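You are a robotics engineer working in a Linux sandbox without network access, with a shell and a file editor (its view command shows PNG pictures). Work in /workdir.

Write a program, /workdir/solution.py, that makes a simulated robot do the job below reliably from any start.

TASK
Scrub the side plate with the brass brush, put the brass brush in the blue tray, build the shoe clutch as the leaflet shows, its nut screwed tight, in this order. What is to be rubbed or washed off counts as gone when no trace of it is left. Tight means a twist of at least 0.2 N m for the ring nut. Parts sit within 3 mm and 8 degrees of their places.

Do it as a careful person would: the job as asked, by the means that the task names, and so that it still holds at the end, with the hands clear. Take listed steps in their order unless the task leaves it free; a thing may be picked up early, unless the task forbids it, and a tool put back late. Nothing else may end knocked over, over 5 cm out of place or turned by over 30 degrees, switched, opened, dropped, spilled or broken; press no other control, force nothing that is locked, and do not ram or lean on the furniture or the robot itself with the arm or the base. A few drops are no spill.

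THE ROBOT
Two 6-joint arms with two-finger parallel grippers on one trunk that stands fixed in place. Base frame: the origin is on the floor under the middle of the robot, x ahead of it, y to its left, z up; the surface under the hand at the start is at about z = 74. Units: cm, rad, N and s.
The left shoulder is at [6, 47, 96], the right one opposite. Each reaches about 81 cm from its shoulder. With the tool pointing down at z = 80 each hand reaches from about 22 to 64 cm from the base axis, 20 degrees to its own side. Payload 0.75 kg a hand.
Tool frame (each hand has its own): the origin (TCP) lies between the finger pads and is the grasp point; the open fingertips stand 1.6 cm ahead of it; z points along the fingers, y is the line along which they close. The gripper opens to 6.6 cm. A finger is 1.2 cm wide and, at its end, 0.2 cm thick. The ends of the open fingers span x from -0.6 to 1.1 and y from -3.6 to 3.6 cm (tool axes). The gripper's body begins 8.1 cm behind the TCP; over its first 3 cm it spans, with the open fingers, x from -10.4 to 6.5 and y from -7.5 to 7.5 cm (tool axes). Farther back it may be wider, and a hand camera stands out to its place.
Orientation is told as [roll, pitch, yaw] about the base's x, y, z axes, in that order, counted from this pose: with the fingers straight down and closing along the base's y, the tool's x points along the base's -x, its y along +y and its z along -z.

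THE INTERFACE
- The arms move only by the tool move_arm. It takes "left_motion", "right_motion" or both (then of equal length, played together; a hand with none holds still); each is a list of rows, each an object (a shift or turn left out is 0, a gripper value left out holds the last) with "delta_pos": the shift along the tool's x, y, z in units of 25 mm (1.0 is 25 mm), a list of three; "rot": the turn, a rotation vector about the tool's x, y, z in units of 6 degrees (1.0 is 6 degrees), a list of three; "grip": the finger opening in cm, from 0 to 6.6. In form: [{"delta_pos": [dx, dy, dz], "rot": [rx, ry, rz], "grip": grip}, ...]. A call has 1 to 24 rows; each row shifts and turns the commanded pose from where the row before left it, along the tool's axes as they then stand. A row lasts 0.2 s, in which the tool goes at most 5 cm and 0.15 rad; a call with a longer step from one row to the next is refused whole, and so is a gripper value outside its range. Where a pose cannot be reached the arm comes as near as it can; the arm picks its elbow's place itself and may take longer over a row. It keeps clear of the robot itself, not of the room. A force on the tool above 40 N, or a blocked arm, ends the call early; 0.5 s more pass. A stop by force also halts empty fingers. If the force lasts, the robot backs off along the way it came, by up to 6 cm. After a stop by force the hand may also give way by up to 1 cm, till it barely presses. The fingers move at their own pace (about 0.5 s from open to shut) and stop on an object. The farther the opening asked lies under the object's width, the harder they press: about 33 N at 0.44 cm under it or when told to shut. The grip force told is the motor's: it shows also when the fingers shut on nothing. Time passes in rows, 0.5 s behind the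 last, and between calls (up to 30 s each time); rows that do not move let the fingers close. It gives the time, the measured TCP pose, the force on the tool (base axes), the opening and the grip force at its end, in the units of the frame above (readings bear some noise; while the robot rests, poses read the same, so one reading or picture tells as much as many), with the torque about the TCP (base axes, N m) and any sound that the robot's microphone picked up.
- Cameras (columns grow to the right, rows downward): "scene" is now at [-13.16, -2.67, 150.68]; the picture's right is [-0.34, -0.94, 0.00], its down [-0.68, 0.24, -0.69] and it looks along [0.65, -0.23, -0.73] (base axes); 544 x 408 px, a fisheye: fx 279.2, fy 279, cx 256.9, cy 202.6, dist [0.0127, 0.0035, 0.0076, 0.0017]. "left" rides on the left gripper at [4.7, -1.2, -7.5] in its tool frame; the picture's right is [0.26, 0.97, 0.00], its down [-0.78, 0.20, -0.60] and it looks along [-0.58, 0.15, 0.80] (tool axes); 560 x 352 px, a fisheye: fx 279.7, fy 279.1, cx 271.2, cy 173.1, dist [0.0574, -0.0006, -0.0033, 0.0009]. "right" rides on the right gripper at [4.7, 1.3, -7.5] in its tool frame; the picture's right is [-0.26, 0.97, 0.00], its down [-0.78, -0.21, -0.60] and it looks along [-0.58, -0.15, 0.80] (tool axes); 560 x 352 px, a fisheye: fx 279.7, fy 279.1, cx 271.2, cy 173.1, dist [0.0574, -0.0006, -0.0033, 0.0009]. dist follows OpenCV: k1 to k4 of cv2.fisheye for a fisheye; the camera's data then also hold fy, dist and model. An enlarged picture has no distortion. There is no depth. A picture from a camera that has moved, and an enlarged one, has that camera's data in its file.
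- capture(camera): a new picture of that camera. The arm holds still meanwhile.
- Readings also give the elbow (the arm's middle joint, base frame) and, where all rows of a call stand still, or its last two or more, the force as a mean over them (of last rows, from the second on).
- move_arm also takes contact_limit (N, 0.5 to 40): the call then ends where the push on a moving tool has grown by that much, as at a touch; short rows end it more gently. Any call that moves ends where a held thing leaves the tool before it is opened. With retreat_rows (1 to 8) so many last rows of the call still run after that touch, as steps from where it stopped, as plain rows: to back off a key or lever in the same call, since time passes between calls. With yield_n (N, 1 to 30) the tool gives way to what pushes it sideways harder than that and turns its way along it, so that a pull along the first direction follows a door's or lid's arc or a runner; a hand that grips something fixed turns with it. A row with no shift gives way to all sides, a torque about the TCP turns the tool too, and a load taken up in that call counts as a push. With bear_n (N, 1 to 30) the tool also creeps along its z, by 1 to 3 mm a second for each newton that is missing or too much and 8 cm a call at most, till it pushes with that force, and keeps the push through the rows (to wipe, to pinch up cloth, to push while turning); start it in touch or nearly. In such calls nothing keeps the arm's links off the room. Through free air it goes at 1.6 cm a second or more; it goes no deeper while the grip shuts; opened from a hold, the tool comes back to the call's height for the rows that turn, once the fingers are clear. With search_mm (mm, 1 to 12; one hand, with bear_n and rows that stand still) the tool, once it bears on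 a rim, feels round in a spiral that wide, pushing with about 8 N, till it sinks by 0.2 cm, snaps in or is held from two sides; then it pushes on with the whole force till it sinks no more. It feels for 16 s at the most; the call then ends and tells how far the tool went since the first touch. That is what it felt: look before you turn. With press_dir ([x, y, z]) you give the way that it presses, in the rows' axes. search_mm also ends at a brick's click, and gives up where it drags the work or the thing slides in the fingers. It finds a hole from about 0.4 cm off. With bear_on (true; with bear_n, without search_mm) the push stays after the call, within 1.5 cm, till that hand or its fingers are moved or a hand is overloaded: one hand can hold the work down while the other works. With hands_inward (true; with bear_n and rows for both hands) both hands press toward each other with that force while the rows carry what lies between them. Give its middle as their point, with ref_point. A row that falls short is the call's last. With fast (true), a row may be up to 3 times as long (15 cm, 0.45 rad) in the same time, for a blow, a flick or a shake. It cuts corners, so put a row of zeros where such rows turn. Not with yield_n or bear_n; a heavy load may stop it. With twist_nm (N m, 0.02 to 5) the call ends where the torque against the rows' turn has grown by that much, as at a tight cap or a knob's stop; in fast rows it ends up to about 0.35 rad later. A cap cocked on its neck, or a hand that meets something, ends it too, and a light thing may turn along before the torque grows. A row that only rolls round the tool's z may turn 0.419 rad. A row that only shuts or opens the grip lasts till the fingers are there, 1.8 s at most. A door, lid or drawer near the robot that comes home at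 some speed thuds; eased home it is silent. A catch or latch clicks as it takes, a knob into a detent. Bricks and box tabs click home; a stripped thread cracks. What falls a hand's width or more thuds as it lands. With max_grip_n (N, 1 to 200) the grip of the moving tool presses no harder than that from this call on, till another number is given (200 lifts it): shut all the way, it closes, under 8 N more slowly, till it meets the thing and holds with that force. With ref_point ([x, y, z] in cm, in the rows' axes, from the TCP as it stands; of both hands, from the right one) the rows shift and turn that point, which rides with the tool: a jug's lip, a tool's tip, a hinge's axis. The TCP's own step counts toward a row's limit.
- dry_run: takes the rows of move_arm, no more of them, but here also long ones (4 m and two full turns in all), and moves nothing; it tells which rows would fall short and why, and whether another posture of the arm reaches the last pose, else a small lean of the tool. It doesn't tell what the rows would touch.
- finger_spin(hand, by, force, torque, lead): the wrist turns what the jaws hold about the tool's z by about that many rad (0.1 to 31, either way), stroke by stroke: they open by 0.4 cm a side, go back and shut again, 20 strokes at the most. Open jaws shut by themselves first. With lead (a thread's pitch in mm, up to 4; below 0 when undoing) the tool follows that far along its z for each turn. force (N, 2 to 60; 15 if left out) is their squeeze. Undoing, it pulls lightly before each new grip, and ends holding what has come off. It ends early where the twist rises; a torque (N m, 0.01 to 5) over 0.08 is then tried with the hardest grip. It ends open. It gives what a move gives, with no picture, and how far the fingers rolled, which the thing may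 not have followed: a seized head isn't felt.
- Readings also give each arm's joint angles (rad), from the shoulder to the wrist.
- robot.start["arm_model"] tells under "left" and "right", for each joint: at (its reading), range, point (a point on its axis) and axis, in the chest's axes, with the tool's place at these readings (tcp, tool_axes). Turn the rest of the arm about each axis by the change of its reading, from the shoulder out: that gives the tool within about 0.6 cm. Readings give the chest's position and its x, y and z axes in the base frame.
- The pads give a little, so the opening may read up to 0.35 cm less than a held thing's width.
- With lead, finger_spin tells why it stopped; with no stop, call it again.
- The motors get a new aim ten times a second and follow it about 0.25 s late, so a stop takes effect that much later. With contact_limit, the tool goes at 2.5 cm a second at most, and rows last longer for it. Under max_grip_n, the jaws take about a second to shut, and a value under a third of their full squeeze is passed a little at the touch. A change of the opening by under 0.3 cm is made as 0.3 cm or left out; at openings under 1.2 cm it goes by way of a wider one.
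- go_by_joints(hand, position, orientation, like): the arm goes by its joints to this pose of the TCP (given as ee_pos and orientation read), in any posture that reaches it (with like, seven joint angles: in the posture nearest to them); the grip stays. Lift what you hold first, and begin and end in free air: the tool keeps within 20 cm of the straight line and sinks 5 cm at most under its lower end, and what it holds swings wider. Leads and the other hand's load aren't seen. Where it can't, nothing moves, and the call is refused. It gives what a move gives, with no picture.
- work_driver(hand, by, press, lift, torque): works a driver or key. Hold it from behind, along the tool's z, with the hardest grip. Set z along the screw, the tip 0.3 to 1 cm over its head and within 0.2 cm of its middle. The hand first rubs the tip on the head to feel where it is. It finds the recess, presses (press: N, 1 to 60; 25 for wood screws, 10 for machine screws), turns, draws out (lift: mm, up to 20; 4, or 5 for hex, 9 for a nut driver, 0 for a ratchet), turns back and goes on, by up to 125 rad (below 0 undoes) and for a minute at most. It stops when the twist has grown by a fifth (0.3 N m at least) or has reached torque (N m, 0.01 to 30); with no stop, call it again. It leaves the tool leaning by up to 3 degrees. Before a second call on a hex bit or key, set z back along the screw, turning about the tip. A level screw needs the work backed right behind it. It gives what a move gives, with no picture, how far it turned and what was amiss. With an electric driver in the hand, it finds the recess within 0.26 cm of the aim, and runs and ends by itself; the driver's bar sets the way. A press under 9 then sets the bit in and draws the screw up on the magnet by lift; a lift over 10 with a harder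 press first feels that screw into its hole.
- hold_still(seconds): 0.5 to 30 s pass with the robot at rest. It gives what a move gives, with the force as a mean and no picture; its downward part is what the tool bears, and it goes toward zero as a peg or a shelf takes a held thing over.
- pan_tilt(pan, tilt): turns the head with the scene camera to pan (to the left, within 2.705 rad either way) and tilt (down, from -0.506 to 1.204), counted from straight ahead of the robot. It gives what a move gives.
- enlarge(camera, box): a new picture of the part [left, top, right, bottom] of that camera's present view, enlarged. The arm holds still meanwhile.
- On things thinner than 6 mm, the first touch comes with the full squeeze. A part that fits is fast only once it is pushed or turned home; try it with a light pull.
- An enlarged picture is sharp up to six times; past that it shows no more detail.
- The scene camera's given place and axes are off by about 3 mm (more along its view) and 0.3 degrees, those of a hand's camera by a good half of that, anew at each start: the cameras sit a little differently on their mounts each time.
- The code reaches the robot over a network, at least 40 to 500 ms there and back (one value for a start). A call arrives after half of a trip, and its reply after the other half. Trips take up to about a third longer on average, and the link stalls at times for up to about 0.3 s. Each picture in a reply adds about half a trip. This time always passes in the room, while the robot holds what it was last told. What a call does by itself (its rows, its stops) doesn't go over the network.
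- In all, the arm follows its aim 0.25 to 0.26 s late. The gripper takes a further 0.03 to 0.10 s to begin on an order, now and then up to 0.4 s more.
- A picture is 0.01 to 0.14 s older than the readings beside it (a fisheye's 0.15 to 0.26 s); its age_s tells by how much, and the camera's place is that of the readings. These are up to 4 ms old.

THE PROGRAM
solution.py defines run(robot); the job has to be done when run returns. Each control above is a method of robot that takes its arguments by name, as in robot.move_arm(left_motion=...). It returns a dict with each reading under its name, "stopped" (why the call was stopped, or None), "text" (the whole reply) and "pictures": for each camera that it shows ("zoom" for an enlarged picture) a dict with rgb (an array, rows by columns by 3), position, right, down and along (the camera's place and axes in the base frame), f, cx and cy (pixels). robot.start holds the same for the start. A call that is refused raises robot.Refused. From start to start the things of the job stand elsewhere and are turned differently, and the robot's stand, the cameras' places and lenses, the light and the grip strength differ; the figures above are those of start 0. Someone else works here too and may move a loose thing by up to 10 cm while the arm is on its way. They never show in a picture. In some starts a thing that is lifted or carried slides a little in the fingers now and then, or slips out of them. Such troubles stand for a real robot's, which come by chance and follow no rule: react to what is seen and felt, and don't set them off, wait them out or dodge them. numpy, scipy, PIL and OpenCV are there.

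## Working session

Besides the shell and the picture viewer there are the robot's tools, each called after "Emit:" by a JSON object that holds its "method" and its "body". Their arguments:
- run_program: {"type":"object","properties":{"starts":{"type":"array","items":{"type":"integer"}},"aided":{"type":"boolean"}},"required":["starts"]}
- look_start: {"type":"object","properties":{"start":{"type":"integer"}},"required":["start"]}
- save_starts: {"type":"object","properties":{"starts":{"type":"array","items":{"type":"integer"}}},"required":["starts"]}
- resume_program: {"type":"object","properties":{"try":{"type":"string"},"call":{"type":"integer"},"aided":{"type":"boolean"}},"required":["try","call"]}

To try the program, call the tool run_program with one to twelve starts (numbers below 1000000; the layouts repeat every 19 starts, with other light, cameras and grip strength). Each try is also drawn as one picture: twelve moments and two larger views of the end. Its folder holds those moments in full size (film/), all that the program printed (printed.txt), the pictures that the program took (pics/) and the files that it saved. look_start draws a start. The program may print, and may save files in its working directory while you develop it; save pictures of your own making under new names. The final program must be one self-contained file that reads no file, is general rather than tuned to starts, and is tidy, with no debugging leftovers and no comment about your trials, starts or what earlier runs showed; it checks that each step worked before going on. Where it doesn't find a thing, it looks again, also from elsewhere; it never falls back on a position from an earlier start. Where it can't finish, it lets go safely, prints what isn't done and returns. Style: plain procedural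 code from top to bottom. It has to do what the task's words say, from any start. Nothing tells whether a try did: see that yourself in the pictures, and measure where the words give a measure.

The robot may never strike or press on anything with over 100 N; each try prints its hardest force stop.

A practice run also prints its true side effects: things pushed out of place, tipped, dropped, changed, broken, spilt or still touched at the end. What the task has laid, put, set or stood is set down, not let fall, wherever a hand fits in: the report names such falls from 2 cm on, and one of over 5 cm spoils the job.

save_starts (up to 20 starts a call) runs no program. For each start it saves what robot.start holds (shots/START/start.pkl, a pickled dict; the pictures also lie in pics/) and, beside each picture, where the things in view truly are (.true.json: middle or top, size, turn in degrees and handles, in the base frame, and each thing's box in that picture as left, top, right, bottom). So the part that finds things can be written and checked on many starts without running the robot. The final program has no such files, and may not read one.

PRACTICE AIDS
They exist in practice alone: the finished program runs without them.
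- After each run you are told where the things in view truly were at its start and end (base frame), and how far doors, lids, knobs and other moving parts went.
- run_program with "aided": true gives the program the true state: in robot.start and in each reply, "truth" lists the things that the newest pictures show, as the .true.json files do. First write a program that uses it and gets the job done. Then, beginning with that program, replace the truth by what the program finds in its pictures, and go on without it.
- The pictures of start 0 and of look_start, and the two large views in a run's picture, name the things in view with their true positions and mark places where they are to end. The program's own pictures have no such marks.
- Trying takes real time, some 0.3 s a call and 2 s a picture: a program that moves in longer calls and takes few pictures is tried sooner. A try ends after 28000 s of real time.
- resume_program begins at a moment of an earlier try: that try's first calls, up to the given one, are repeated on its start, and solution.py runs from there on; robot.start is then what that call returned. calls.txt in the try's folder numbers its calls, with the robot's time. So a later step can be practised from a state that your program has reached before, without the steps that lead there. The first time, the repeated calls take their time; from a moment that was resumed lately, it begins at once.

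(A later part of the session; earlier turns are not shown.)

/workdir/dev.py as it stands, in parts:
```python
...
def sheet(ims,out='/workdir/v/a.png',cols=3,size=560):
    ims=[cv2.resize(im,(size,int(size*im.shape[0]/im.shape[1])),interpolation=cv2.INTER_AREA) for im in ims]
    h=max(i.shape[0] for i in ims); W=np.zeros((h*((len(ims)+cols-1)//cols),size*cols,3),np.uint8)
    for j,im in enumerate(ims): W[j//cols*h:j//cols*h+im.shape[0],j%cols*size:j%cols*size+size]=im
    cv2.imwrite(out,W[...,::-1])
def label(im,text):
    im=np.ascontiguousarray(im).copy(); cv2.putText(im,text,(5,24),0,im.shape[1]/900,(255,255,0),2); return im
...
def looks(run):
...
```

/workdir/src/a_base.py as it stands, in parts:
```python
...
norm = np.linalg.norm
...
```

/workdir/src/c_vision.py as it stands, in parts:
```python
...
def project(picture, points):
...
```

```bash
cd /workdir && cat src/i_build.py src/y_main.py
```

```text
# ---------------------------------------------------------------- building the clutch

SHAFT_STEP, THREAD_PITCH, NUT_OPENING = 8.04, 0.175, 4.6
TIGHT = 0.2  # N m
PAD_FRICTION = 0.3  # N m; at about this twist the pads slip on the nut, and may ride off it
twists, growth = [], []  # the twist of each stroke while the nut runs free, and how much more it is near its seat


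def at_height(goal, z):
    return raised_by(goal, pose_of("holder")[2, 3] + z - goal[2, 3])


def misfit(name, goal):
    """How far beside and how far above their places the holes of a part are, at the worst."""
    holes = HOLES[world[name][0]["name"]]
    error = apply(pose_of(name), holes) - apply(goal, holes)
    return norm(error[:, :2], axis=1).max(), error[:, 2].max()


def hover(robot, hand, goal, look, tolerance):
    """Bring the load to a pose in free air, correcting by sight till its holes are in line."""
    name, held_up = arms[hand]["holds"], 0
    for _ in range(5):
        tool = load_to(hand, goal)
        settle(robot, hand, tool)
        held_up = held_up + 1 if (tool_pose(hand) - tool)[2, 3] > 0.45 else 0
        if held_up > 1:
            raise Failed(f"the {name} or the hand rests on something above the holder")
        look()
        if misfit(name, goal)[0] < tolerance:
            break


def sink(robot, hand, goal, look, in_line=np.inf):
    """Lower the load straight down, then if need be, and if it is so nearly in line, toward the goal and harder.

    Gives whether it went down."""
    name = arms[hand]["holds"]
    for harder in (False, True):
        above = (pose_of(name) - goal)[2, 3]
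        aim = raised_by(goal, max(above - 0.9, -0.3)) if harder else raised_by(pose_of(name), -above)
        follow(robot, hand, straight(tool_pose(hand), load_to(hand, aim), 0.35))
        look()
        beside, above = misfit(name, goal)
        if above < 0.3 or beside > in_line:
            break
    return above < 0.3


def slip_over(robot, hand, goal, top, depth, look, tolerance=0.07):
    """Bring the holes of the load over pins that end at height top, and so deep onto them.

    If it drifts aside as it sinks, the next try starts from the other side."""
    name, lead = arms[hand]["holds"], O
    centre = np.mean(HOLES[world[name][0]["name"]], 0)
    for _ in range(5):
        hover(robot, hand, shifted(at_height(goal, top + 0.4), lead), look, tolerance)
        start = pose_of(name)
        if sink(robot, hand, at_height(goal, top - depth), look, 0.2):
            return
        drift = apply(pose_of(name) - start, centre) * [1, 1, 0]
        lead = (lead - unit(drift) * min(norm(drift), 0.18)) / 2
        follow(robot, hand, [raised_by(tool_pose(hand), 0.5)])
    raise Failed(f"the {name} does not go on")


def approach_holder(robot, hand, goal):
    travel(robot, hand, viewpoint(hand, load_to(hand, goal)))
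    look_at(robot, hand, "holder", 2.5)
    travel(robot, hand, load_to(hand, goal))
    look_at(robot, hand, "holder", 0.8)


def check_seat(robot, hand, name, seat):
    """Look whether a part that was let go lies in its seat, and count it as built if so."""
    count_as_built(name, seat)
    picture = hand_picture(robot, hand, middle_of("holder"), 7)
    seen, _ = fit(picture, world["holder"][0], [pose_of("holder")], 0.8, (), (0.5, 0.05))
    count_as_loose(name)
    picture = seen_from(picture, pose_of("holder") @ inverse(seen) @ camera_pose(picture))
    world[name] = (LOOSE[name], see_thing(picture, hand, name, 0.8))
    beside, above = misfit(name, seat)
    if beside > 0.2 or not -0.5 < above < 0.2:
        raise Failed(f"the {name} lies {beside:.1f} cm beside and {above:.1f} cm above its seat")
    count_as_built(name, seat)


def fit_shoe(robot, name):
    hand, goal = fetch(robot, name, [raised_by(seat, 0.6) for seat in seats_for(name)], GRASPS["shoe"], 3.0)

    def finger_room():
        return hand_gaps(load_to(hand, goal)[None], arms[hand]["width"], [(HOLDER, pose_of("holder"))])[0][0]

    def look():
        look_at(robot, hand, "holder")
        if misfit(name, goal)[1] > 0.5 and finger_room() < -0.22:
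            raise Failed(f"the {name} has slid so that a finger would meet the shaft")

    def would_drop_home():
        return misfit(name, goal)[0] < 0.12 and finger_room() > -0.12

    approach_holder(robot, hand, at_height(goal, PIN_TOP + 1.3))
    slip_over(robot, hand, goal, PIN_TOP, 0.7, look)
    if not any(sink(robot, hand, goal, look) or tries and would_drop_home() for tries in range(3)):
        raise Failed(f"the {name} does not go on its second pin")
    let_go(robot, hand, 0.7)
    check_seat(robot, hand, name, at_height(goal, DISC_TOP))


def rub_plate_home(robot):
    """Slide a plate that lies on the ends of the pins about under the fingertips, wider at each try, till its holes find them."""
    pose = pose_of("plate")
    seat = min((on_holder(PIN_TOP, a) for a in (0, 120, 240)), key=lambda seat: norm(seat - pose))
    shift, yaw = (seat - pose)[:3, 3] * [1, 1, 0], wrap(yaw_of(seat) - yaw_of(pose))
    ease = {hand: np.minimum(*(grasp_ease(hand, "plate", place, FINGERTIPS_ON_PLATE) for place in (pose, seat))) for hand in HANDS}
    hand, k = max(itertools.product(HANDS, range(len(ease["left"]))), key=lambda way: ease[way[0]][way[1]] - FINGERTIPS_ON_PLATE["cost"][way[1]])
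    if ease[hand][k] < -0.3:
        raise Failed("no hand can reach the plate on the pins")
    tool = raised_by(reach_for(robot, hand, "plate", some(FINGERTIPS_ON_PLATE, k)), -0.3)
    pressing, path = raised_by(tool, feel_down(robot, hand, tool) - 0.4), []
    widest = np.clip(0.3 * sum(len(arm["tried"]) for arm in arms.values()), 0.9, 1.6)
    for share in np.linspace(0, 1, 72):
        lined_up, sway = min(6 * share, 1), widest * np.sin(np.pi * share)
        turned = turned_about(pressing, middle_of("plate"), (lined_up * yaw + sway * rad(8) * np.sin(27 * share)) * UP)
        path.append(shifted(turned, lined_up * shift + polar(sway, 6 * 360 * share)))
    follow(robot, hand, path)
    let_go(robot, hand, 0)
    check_seat(robot, hand, "plate", at_height(seat, PLATE_SEAT))


def fit_plate(robot):
    """Bring the tipped plate over the shaft and onto the pin beside the fingers; let go, it drops on the others."""
    if norm((middle_of("plate") - middle_of("holder"))[:2]) < 1.8 and lean_of(pose_of("plate")) < rad(20):
        return rub_plate_home(robot)
    hand, seat = fetch(robot, "plate", [on_holder(SHAFT_TOP + 1, a) for a in (0, 120, 240)], GRASPS["plate"], 0.5)
    outward = unit(apply(seat @ inverse(arms[hand]["in_hand"]), TIP) * [1, 1, 0] - seat[:3, 3] * [1, 1, 0])
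    pin = max(apply(seat, HOLES["plate"]), key=lambda hole: hole @ outward)
    goal = turned_about(seat, pin, rad(PLATE_TIP) * np.cross(UP, outward))

    def look():
        look_at(robot, hand, "holder")

    approach_holder(robot, hand, at_height(goal, SHAFT_TOP + 1.5))
    hover(robot, hand, at_height(goal, SHAFT_TOP + 0.8), look, 0.3)
    go(robot, hand, load_to(hand, at_height(goal, PIN_TOP + 2)))
    look()
    slip_over(robot, hand, goal, PIN_TOP + (goal - seat)[2, 3], 0.5, look)
    let_go(robot, hand, 0.7)
    check_seat(robot, hand, "plate", at_height(seat, PLATE_SEAT))


def fit_drum(robot):
    """The drum hides the shaft from the hand that holds it, so the other hand watches from the side.

    The arm cannot raise it out there, so it comes from above and from the shoulder's side, and only sinks."""
    hand, goal = fetch(robot, "drum", [on_holder(DRUM_SEAT, a) for a in range(0, 360, 10)], GRASPS["drum"], 9.0)
    watcher, inward = other(hand), polar(-1, np.degrees(bearing(hand, goal[:3, 3])))

    def look(reach=0.6):
        check_load(hand)
        picture = hand_picture(robot, watcher, middle_of("drum"), 9)
        arms[hand]["in_hand"] = inverse(tool_pose(hand)) @ see_thing(picture, watcher, "drum", reach)
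        carry_along(hand)

    def over_shaft(short, height):
        return load_to(hand, shifted(at_height(goal, SHAFT_TOP + height), short * inward))

    stations = [] if is_on_shaft("drum") else [(0.7, 3.0), (0.2, 2.0), (0, 1.2), (0, 0.6)]
    if stations:
        travel(robot, hand, over_shaft(2.5, 4.0))
    aim_camera(robot, watcher, middle_of("holder") + 3 * UP, rad(20), 29)
    for reach in (3.0, 0.4):
        look_at(robot, watcher, "holder", reach)
    look(2.5 if stations else 1.0)
    for short, height in stations:
        go(robot, hand, over_shaft(short, height))
        look(0.9)
    for z in (SHAFT_TOP - 1.0, SHAFT_STEP - 1.0, DRUM_SEAT + 1.8, DRUM_SEAT):
        if (pose_of("drum") - at_height(goal, z))[2, 3] > 0 and not any(sink(robot, hand, at_height(goal, z), look) for _ in range(4)):
            break
    if not is_on_shaft("drum"):
        raise Failed("the drum does not go on")
    let_go(robot, hand)
    check_seat(robot, watcher, "drum", goal)


def fit_nut(robot):
    """Set the nut on the end of the shaft, till it rests on the thread.

    Its faces look alike, but only one takes the thread; upside down, it slides on down to the drum."""
    if is_on_shaft("nut") and middle_of("nut")[2] < on_holder(THREAD_TOP)[2, 3]:
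        world["nut"] = (NUT, posed_at(NUT, middle_of("nut"), OVERTURNED))
        done.add("finding the nut's top")
    either_way = "finding the nut's top" not in done and lean_of(pose_of("nut")) > rad(60)
    ways = (UPRIGHT, OVERTURNED) if either_way else (UPRIGHT,)
    goals = [on_holder(THREAD_TOP + NUT_HEIGHT / 2, a) @ posed_at(NUT, O, way) for a in range(0, 360, 10) for way in ways]
    hand, goal = fetch(robot, "nut", goals, GRASPS["nut"], 2.5)
    if goal[2, 2] < 0:
        flip = posed_at(NUT, NUT["middle"], OVERTURNED)
        goal, arms[hand]["in_hand"] = goal @ flip, arms[hand]["in_hand"] @ flip
        carry_along(hand)

    def look():
        look_at(robot, hand, "holder")

    approach_holder(robot, hand, at_height(goal, SHAFT_TOP + 1.6))
    slip_over(robot, hand, goal, SHAFT_TOP, 0.7, look)
    let_go(robot, hand)
    check_seat(robot, hand, "nut", goal)


def fit_next_part(robot):
    """The shoe nearest to the holder comes first, and before that one that was lost from sight there."""
    def distance(name):
        if name in world:
            return norm(middle_of(name) - middle_of("holder"))
        return 0 if name in last_seen and is_by_holder(LOOSE[name], last_seen[name]) else np.inf

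    name = min((name for name in LOOSE if name not in built and seats_for(name)), key=distance)
    search_for(robot, name)
    if name in SHOES and name not in built:
        fit_shoe(robot, name)
    elif name not in built:
        {"plate": fit_plate, "drum": fit_drum, "nut": fit_nut}[name](robot)


def best_stroke(nut):
    """The hand and grasp with the most room to turn the nut, and four yaws of the nut along their stroke."""
    yaws, strokes = rad(np.arange(-270, 270, 3)), []
    poses = np.array([frame(nut[:3, 3], rot_z(yaw)) for yaw in yaws])
    things = things_near(nut[:3, 3], 30, but=["nut"])
    for hand, (grasp, _, _) in itertools.product(HANDS, pinches(0.5 * UP, polar(1, 0), 0, (33, 40, 45, 50, 55))):
        fingers, body = hand_gaps(poses @ grasp, OPEN, things)
        elbow = joints_for(hand, as_read(hand, poses @ grasp))[:, 2]
        free = (joint_room(hand, poses @ grasp) > 0.03) & (elbow > 0.6) & (fingers > 0.2) & (body > 1.5)
        for is_free, run in itertools.groupby(range(len(yaws)), free.__getitem__):
            run = yaws[list(run)]
            if is_free and len(run) > 5:
                stations = run.mean() + min(np.ptp(run), rad(96)) * np.linspace(0.5, -0.5, 4)
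                strokes.append((min(len(run), 50) - 10 * grasp[2, 2] - 10 * (grasp[2, 0] > 0), hand, grasp, stations))
    if not strokes:
        raise Failed("no hand can turn the nut")
    return max(strokes, key=lambda stroke: stroke[0])[1:]


def turn_nut_down(robot, heights):
    """Turn the nut stroke by stroke about its own axis, noting its height, till the pads slip on it at its seat.

    Gives by how much the twist has grown there."""
    hand, grasp, yaws = best_stroke(on_holder(NUT_SEAT))
    arm, errors = arms[hand], {}

    def tool(yaw, rise=0.0):
        return frame(on_holder(heights[-1] + rise)[:3, 3], rot_z(yaw)) @ grasp

    def swing(stations, rise):
        """The way round the nut by these yaws; the arm's error differs from one to the next."""
        marks, path = [arm["read"] @ inverse(grasp)], []
        for yaw in stations:
            arm.update(errors.get(yaw, {}))
            marks.append(as_read(hand, tool(yaw, rise)) @ inverse(grasp))
        for start, end in zip(marks, marks[1:]):
            count = rows_between(start, end, swing=0.135)
            path += [as_true(hand, between(start, end, k / count) @ grasp) for k in range(1, count + 1)]
        return path

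    def look(yaw, reach):
        """Note the arm's error at a yaw; a change of it means that the holder has crept, and holds for all yaws."""
        picture = look_at(robot, hand, "holder", reach)
        if yaw in errors:
            creep = arm["offset"] - errors[yaw]["offset"]
            errors.update({key: dict(error, offset=error["offset"] + creep) for key, error in errors.items()})
        errors[yaw] = dict(offset=arm["offset"], twist=arm["twist"])
        return picture

    def measure(picture, span):
        """How much higher than expected the nut is seen."""
        found = fit_above(picture, NUT, on_holder(heights[-1]), np.arange(-span, span + 0.01, 0.025))
        return found[0] if found else 0.0

    park(robot, other(hand))
    travel(robot, hand, backed_off(tool(yaws[0]), 3.5), NUT_OPENING)
    look_at(robot, hand, "holder", 2.5)
    go(robot, hand, tool(yaws[0], 0.9))
    rises = []
    for yaw in yaws:
        move(robot, hand, swing([yaw], 0.9))
        rises.append(measure(look(yaw, 1.5), 1.2))
    if heights[-1] > THREAD_TOP - 0.15 and abs(np.median(rises)) > 0.5:
        raise Failed("the nut does not rest on the thread")
    heights[-1] = max(heights[-1] + np.median(rises), NUT_SEAT)
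    stations, turned, misses = yaws, 0.0, 0
    while len(growth) < 16 and not (len(growth) > 5 and min(growth[-4:]) > 0.22):
        move(robot, hand, swing(stations[::-1][1:], 0.0))
        heights[-1] = max(heights[-1] + 0.5 * measure(look(stations[0], 0.9), 0.3), NUT_SEAT)
        for _ in range(3):
            if norm((tool_pose(hand) - tool(stations[0]))[:3, 3]) > 0.2:
                follow(robot, hand, [tool(stations[0])])
                look(stations[0], 0.6)
        set_grip(robot, hand, 0)
        if 2.2 < arm["width"] < 3.1:
            advance = THREAD_PITCH * np.ptp(stations) / (2 * np.pi)
            follow(robot, hand, swing(stations[1:], -advance - 0.05))
            turned, twist = turned + advance, arm["torque"][2]
            heights.append(max(heights[-1] - advance, NUT_SEAT))
            world["nut"] = (NUT, on_holder(heights[-1]))
            if heights[-1] < NUT_SEAT + 0.3 and twists:
                has_ridden_off = arm["width"] < 2 and heights[-2] < NUT_SEAT + 0.15
                growth.append(PAD_FRICTION if has_ridden_off else twist - np.median(twists))
            else:
                twists.append(twist)
        else:
            misses += 1
        set_grip(robot, hand, NUT_OPENING)
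        if misses > 3:
            raise Failed("the fingers miss the nut")
        if turned > 2.5 or turned > 0.5 and heights[-1] > THREAD_TOP - 0.2:
            raise Failed("the nut does not come down the thread")
        stations = yaws[2:] if growth and growth[-1] > 0.13 and heights[-1] < NUT_SEAT + 0.15 else yaws
    let_go(robot, hand, 0.4)
    return sorted(growth)[-2]


def screw_nut(robot):
    """While it is turned the nut counts as loose; after a trouble it stays so unless it has taken the thread."""
    heights = [built["nut"][1][2, 3]]
    count_as_loose("nut")
    try:
        if turn_nut_down(robot, heights) < TIGHT:
            doubts.append("the nut is down on the drum, but the twist was not felt to grow enough")
        done.add("tightening")
    finally:
        if heights[-1] < THREAD_TOP - 0.2:
            count_as_built("nut", on_holder(heights[-1]))


# ---------------------------------------------------------------- the job

STEPS = (("scrubbing the side plate", scrub_plate, lambda: "scrubbing" in done),
         ("putting the brush in the tray", stow_brush, brush_is_in_tray),
         ("fitting the parts", fit_next_part, lambda: len(built) == 6),
         ("screwing the nut tight", screw_nut, lambda: "tightening" in done))


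def steps_left():
    return [(title, step) for title, step, is_done in STEPS if not is_done()]


def get_ready(robot):
    for hand in HANDS:
        move(robot, hand, by_joints(hand, tool_pose(hand), park_pose(hand)), OPEN)
        if arms[hand]["calibration"] < 0.8:
            calibrate_camera(hand, robot.capture(camera=hand)["pictures"][hand])
    robot.pan_tilt(pan=0.03, tilt=0.9)
    head["lens"] = robot.capture(camera="scene")["pictures"]["scene"]


def clear_hands(robot):
    for action, hand in itertools.product((free_hand, park), HANDS):
        with contextlib.suppress(Failed, robot.Refused):
            action(robot, hand)


def run(robot):
    """Look over the bench and do the first step that is not done, again and again; after a trouble, clear the hands first."""
    wake_arms(robot)
    troubles, went_well = 0, True
    for _ in range(60):
        try:
            if not head:
                get_ready(robot)
            if not went_well:
                clear_hands(robot)
            if not hand_with("brush"):
                for hand in HANDS:
                    park(robot, hand)
                survey(robot)
            if not steps_left() or troubles > 25:
                break
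            steps_left()[0][1](robot)
            went_well = True
            for arm in arms.values():
                arm["tried"].clear()
        except (Failed, robot.Refused) as trouble:
            print("Trouble:", trouble)
            troubles, went_well = troubles + 1, False
    else:
        clear_hands(robot)
    for doubt in doubts:
        print(f"Not sure: {doubt}.")
    print("Not done: " + ", ".join(title for title, _ in steps_left()) + "." if steps_left() else "The job is done.")
```

```bash
cd /workdir && cat > t_speck.py <<'EOF'
from dev import *
import re
ims=[]
for s in sys.argv[2:]:
    run=f'{sys.argv[1]}_start{s}'; txt=open(f'runs/{run}/log.txt').read()
    ns=[int(m) for m in re.findall(r'\[(\d+) \d+\]\s+-> rusty_sectors',txt)]
    L=looks(run)
    n0=[int(m) for m in re.findall(r'\[(\d+) \d+\]\s+-> plate_face',txt)][:1]
    for n in (n0+ns+[None]*4)[:4]:
        if n is None or n not in L: ims.append(np.zeros((500,500,3),np.uint8)); continue
        r=L[n]; p=r['pic']; P=r['state']['world']['plate'][1][:3,3]; c=project(p,P).astype(int); h=int(5.6*p['f']/norm(P-p['position']))
        im=p['rgb'][max(c[1]-h,0):c[1]+h,max(c[0]-h,0):c[0]+h].astype(np.float32)
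        med=np.median(im[h//4:h//2,h-10:h+10].reshape(-1,3),0)
        im=np.clip((im-med)*3+128,0,255).astype(np.uint8)
        ims.append(label(cv2.resize(im,(500,500),interpolation=cv2.INTER_CUBIC),f"{s} call {n}"))
sheet(ims,cols=4,size=450)
EOF
python3 t_speck.py 020 136 137 144
```

```text
(no output)
```

View /workdir/v/a.png

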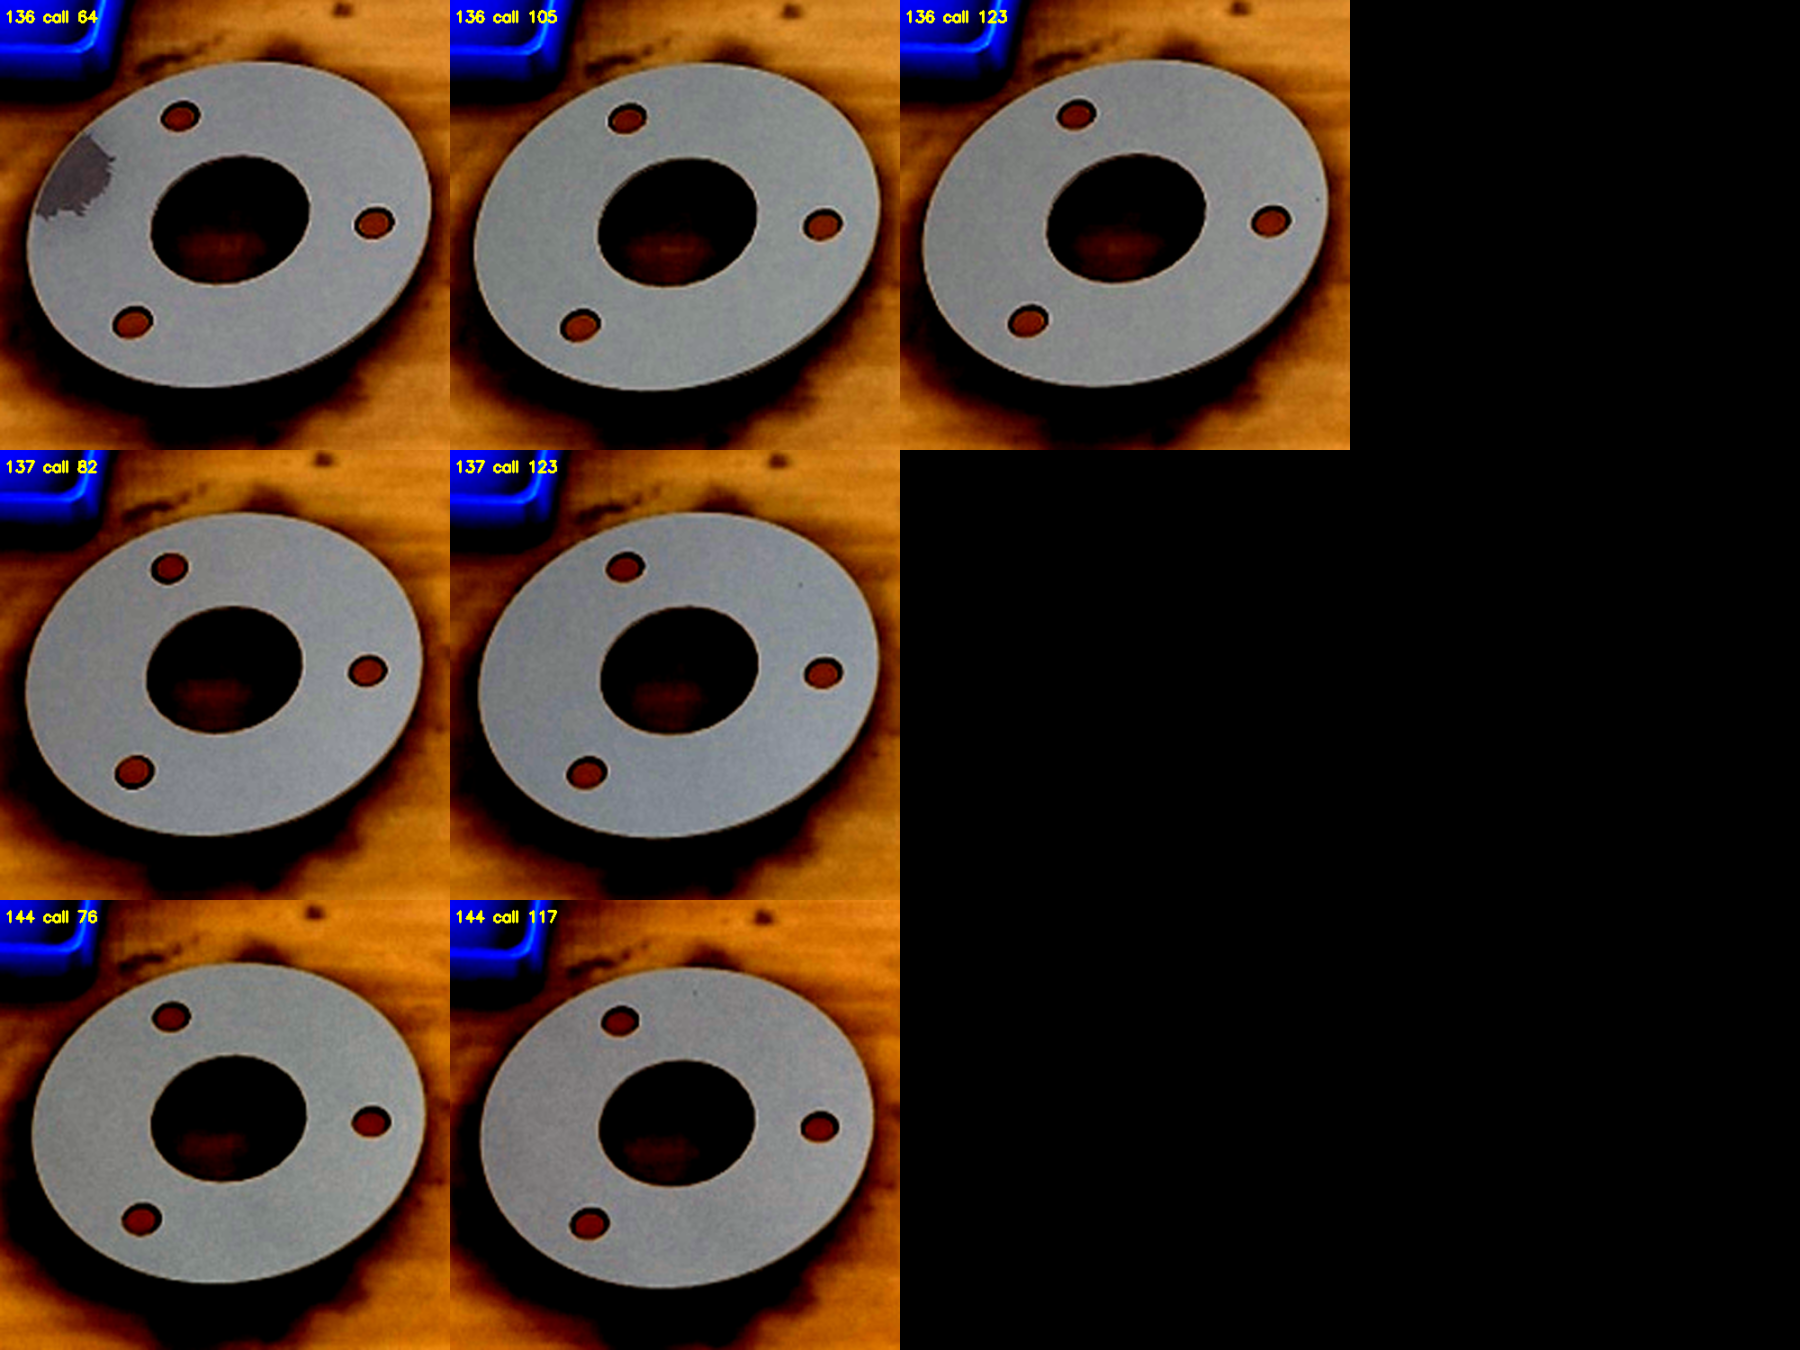

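```bash
cd /workdir && for s in 133 134 135 136 137 138 139 140 141 142 143 144; do echo "== $s"; grep -a "turn_nut_down" runs/020_start$s/log.txt | cut -c1-200; done; ls runs/020_start133 runs/020_start133/film; cat t_nut2.py; cat log_tail.py
```

```text
== 133
[350 549] turn_nut_down
[499 842]    -> turn_nut_down 0.3400000000000001 cpu13.8
== 134
[535 831] turn_nut_down
[745 1211]    -> turn_nut_down 0.3 cpu16.8
== 135
[393 691] turn_nut_down
[540 1039]    -> turn_nut_down 0.335 cpu13.7
== 136
[480 677] turn_nut_down
[641 961]    -> turn_nut_down 0.30000000000000004 cpu15.3
== 137
[408 531] turn_nut_down
[563 807]    -> turn_nut_down 0.33499999999999996 cpu14.3
== 138
[366 502] turn_nut_down
[536 803]    -> turn_nut_down 0.26 cpu14.7
== 139
[440 666] turn_nut_down
[631 1052]    -> turn_nut_down 0.29 cpu15.6
== 140
[436 656] turn_nut_down
[622 1001]    -> turn_nut_down 0.27 cpu16.4
== 141
[403 522] turn_nut_down
[561 793]    -> turn_nut_down 0.3 cpu14.7
== 142
[596 874] turn_nut_down
[779 1206]    -> turn_nut_down 0.255 cpu16.1
== 143
[459 715] turn_nut_down
[649 1064]    -> turn_nut_down 0.23 cpu16.9
== 144
[372 579] turn_nut_down
[562 960]    -> turn_nut_down 0.15000000000000002 cpu16.9
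runs/020_start133:
calls.txt
film
film.png
log.txt
looks.pkl
pics
printed.txt
solution.py

runs/020_start133/film:
00_0s.png
01_31s.png
02_57s.png
03_96s.png
04_142s.png
05_207s.png
06_259s.png
07_365s.png
08_505s.png
09_661s.png
10_734s.png
11_848s.png
import re,glob,numpy as np,sys
for f in sorted(glob.glob('runs/01[4-9]_*/log.txt')+glob.glob('runs/02*/log.txt')):
    if len(sys.argv)>1 and not any(a in f for a in sys.argv[1:]): continue
    L=open(f).read().split('\n')
    idx=[i for i,l in enumerate(L) if '===== screw_nut' in l]
    if not idx: continue
    out=[];bs='';first=last=None;z=None
    for l in L[idx[0]:]:
        m=re.search(r"-> best_stroke (\w+ p\d+f?)",l)
        if m: bs+=' '+m[1]
        m=re.search(r"NUT z([\d.]+) \[\('ring nut', \[(.*?)\], ([-\d.]+), \d+\)(?:, \('drive.*?\], ([-\d.]+))?",l)
        if m:
            z=float(m[1]); p=np.array(eval(m[2])); first=p if first is None else first; last=p
        m=re.search(r"err \[(.*?)\].* w([\d.]+) .* tz([-\d.]+) g([\d.]+)( STOP)?",l)
        if m and float(m[4])>15 and z and z<8.4:
            e=[float(x) for x in m[1].split()]
            out.append(f"{e[2]:.1f}/{float(m[2]):.2f}/{float(m[3]):.2f}"+("S" if m[5] else ""))
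    if first is not None: print(f[5:-8],bs,'moved',(last-first)[:2].round(1),' '.join(out[:14]))
# ---- development only
import pickle, time as _time, os as _os
_LOG = open("log.txt", "w"); _N = [0, 0.0]; _T = []
np.set_printoptions(precision=2, suppress=True, linewidth=200)
def say(*a):
    print(f"[{_N[0]} {_N[1]:.0f}]", *a, file=_LOG, flush=True)
class Spy:
    def __init__(s, r): s.r = r; s.start = r.start; s.Refused = r.Refused; s.last = r.start
    def __getattr__(s, n):
        def call(**k):
            rep = getattr(s.r, n)(**k); _N[0] += 1; _N[1] = rep.get("t", _N[1])
            if "left_ee_pos" in rep: s.last = rep
            if n in ("enlarge", "capture"): _T[:] = rep.get("truth") or []
            odd = [l for l in rep["text"].split("\n") if not l.startswith(("left_", "right_", "t:", "chest", "head pan", "truth", "stops so far", "stopped in row")) and "joints allow" not in l and n not in ("enlarge", "capture")]
            if rep.get("stopped") or odd: say("  !", n, rep.get("stopped"), " | ".join(odd)[:400])
            return rep
        return call
def _state(): return dict(arms={h: {k: v for k, v in a.items() if k != "lens"} for h, a in arms.items()}, world={n: (t["name"], p) for n, (t, p) in world.items()}, built={n: (t["name"], p) for n, (t, p) in built.items()})
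_zoom = zoom
def zoom(robot, camera, lens, point, radius):
    p = _zoom(robot, camera, lens, point, radius); p["n"] = _N[0]
    q = {k: v for k, v in p.items() if k != "rgb"}; q["jpg"] = cv2.imencode(".jpg", p["rgb"], [1, 97])[1]
    with open("looks.pkl", "ab") as f: pickle.dump(dict(n=_N[0], camera=camera, pic=q, state=_state(), truth=list(_T)), f)
    return p
_fit = fit
def fit(picture, thing, guesses, reach, *a, **k):
    pose, q = _fit(picture, thing, guesses, reach, *a, **k)
    g = min(guesses, key=lambda g: norm(g - pose))
    if "mask" in picture: say("    fit", thing["name"], f"q{q:.2f}", "d", apply(pose, thing["middle"]) - apply(g, thing["middle"]), "r", np.degrees(turn_vector(pose @ inverse(g))).round(1), len(guesses))
    with open("looks.pkl", "ab") as f: pickle.dump(dict(fit=picture.get("n"), name=thing["name"], pose=inverse(camera_pose(picture)) @ pose, q=q), f)
    return pose, q
_follow = follow
def follow(robot, hand, path, opening=None, **o):
    a = arms[hand]; w0 = a["way"].copy(); s = tool_pose(hand); ok = _follow(robot, hand, path, opening, **o); T = tool_pose(hand)
    dq = (joints_for(hand, a["read"]) - joints_for(hand, as_read(hand, path[-1]))) * 1000
    say("  move", hand[0], len(path), "to", path[-1][:3, 3], "by", path[-1][:3, 3] - s[:3, 3], "err", T[:3, 3] - path[-1][:3, 3], "dq", " ".join(f"{d:.0f}{'*' if x != y else ''}" for d, x, y in zip(dq, w0, a["way"])), "F", np.round(robot.last[hand + "_contact_force"]), f"w{a['width']:.2f} e{joints_for(hand, a['read'])[2]:.2f} s{strain(hand, T):.0f} tz{robot.last[hand + '_torque'][2]:.2f} g{robot.last[hand + '_grip_force']:.1f}", "" if ok else "STOP")
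    return ok
def _traced(name, show=None):
    f = globals()[name]
    def g(*a, **k):
        say(name, *[x for x in a if isinstance(x, (str, float, int))]); t = _time.process_time()
        try: r = f(*a, **k)
        except Failed as e: say(name, "FAILED", e); raise
        if show: say("   ->", name, show(a, r), f"cpu{_time.process_time() - t:.1f}")
        return r
    globals()[name] = g
def _pit(T): return f"p{np.degrees(np.arccos(-T[2, 2])):.0f}{'f' if T[2, 0] > .1 else ''}"
_traced("plan_move", lambda a, r: "none" if not r[1] else f"{r[1]} merit {r[0]:.2f} {_pit(pose_of(a[0]) @ r[2]['pose'])}>{_pit(r[3] @ r[2]['pose'])} to {r[3][:3, 3]} yaw {np.degrees(yaw_of(r[3])):.0f} goal {r[4]}")
_traced("survey", lambda a, r: {n: (middle_of(n).round(1).tolist(), round(np.degrees(lean_of(pose_of(n))))) for n in world if n not in ("surroundings",)})
_traced("take", lambda a, r: f"w {arms[a[1]]['width']} of {a[3]['width']} in hand d {apply(arms[a[1]]['in_hand'] @ a[3]['pose'], TIP) - TIP} r {np.degrees(turn_vector(arms[a[1]]['in_hand'] @ a[3]['pose'])).round(1)}")
_traced("best_stroke", lambda a, r: f"{r[0]} {_pit(r[1])} {np.degrees(r[2])}")
_traced("fit_above", lambda a, r: r and round(r[0], 2))
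_traced("turn_nut_down", lambda a, r: r)
_traced("drag_nearer")
_traced("plan_hand_over", lambda a, r: f"merit {r[0]:.2f} " + (f"{r[1][0]} at {r[1][2][:3, 3]} goal {r[2] is not None}" if r[1] else ""))
_traced("rusty_sectors", lambda a, r: r.astype(int))
_traced("scrub_sector", lambda a, r: r)
for _n in ("put_down", "let_go", "check_seat", "slip_over", "sink", "approach_holder", "hand_over", "set_aside", "free_hand", "look_from_hand", "find_on_holder", "fit_shoe", "fit_plate", "rub_plate_home", "reach_for", "check_lie", "fit_drum", "fit_nut"): _traced(_n)
_correct = correct_hand
def correct_hand(hand, T):
    _correct(hand, T); a = arms[hand]; say("    hand", hand[0], "off", a["offset"], "twist", np.degrees(turn_vector(a["twist"])).round(1), "band", (a["band"] * 1000).round())
_misfit = misfit
def misfit(name, goal):
    r = _misfit(name, goal); holes = HOLES[world[name][0]["name"]]
    say("    misfit", f"z{goal[2, 3] - BOARD_Z:.2f}", *(apply(pose_of(name), holes) - apply(goal, holes)), "r", np.degrees(turn_vector(pose_of(name) @ inverse(goal))).round(1))
    return r
def truth(*names): return [(t["name"][:12], t.get("centre"), t.get("yaw"), t.get("tilt")) for t in _T if any(n in t["name"] for n in names) and "centre" in t and "board" not in t["name"]]
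_look_at = look_at
def look_at(robot, hand, fixture, reach=0.4):
    r = _look_at(robot, hand, fixture, reach)
    if "drum" in built and "nut" in world and fixture == "holder": say("    NUT", f"z{pose_of('nut')[2, 3] - BOARD_Z:.2f}", truth("nut", "drive"))
    return r
def _step(f):
    def g(robot):
        say("=====", f.__name__)
        try: f(robot); say("OK", f.__name__)
        except Exception as e: say("FAILED STEP", f.__name__, repr(e)); raise
    return g
STEPS = tuple((t, _step(f), d) for t, f, d in STEPS)
_run = run
def after(robot): pass
def before(robot): pass
def run(robot):
    robot = Spy(robot); before(robot); _run(robot); say("END", steps_left()); after(robot)
```

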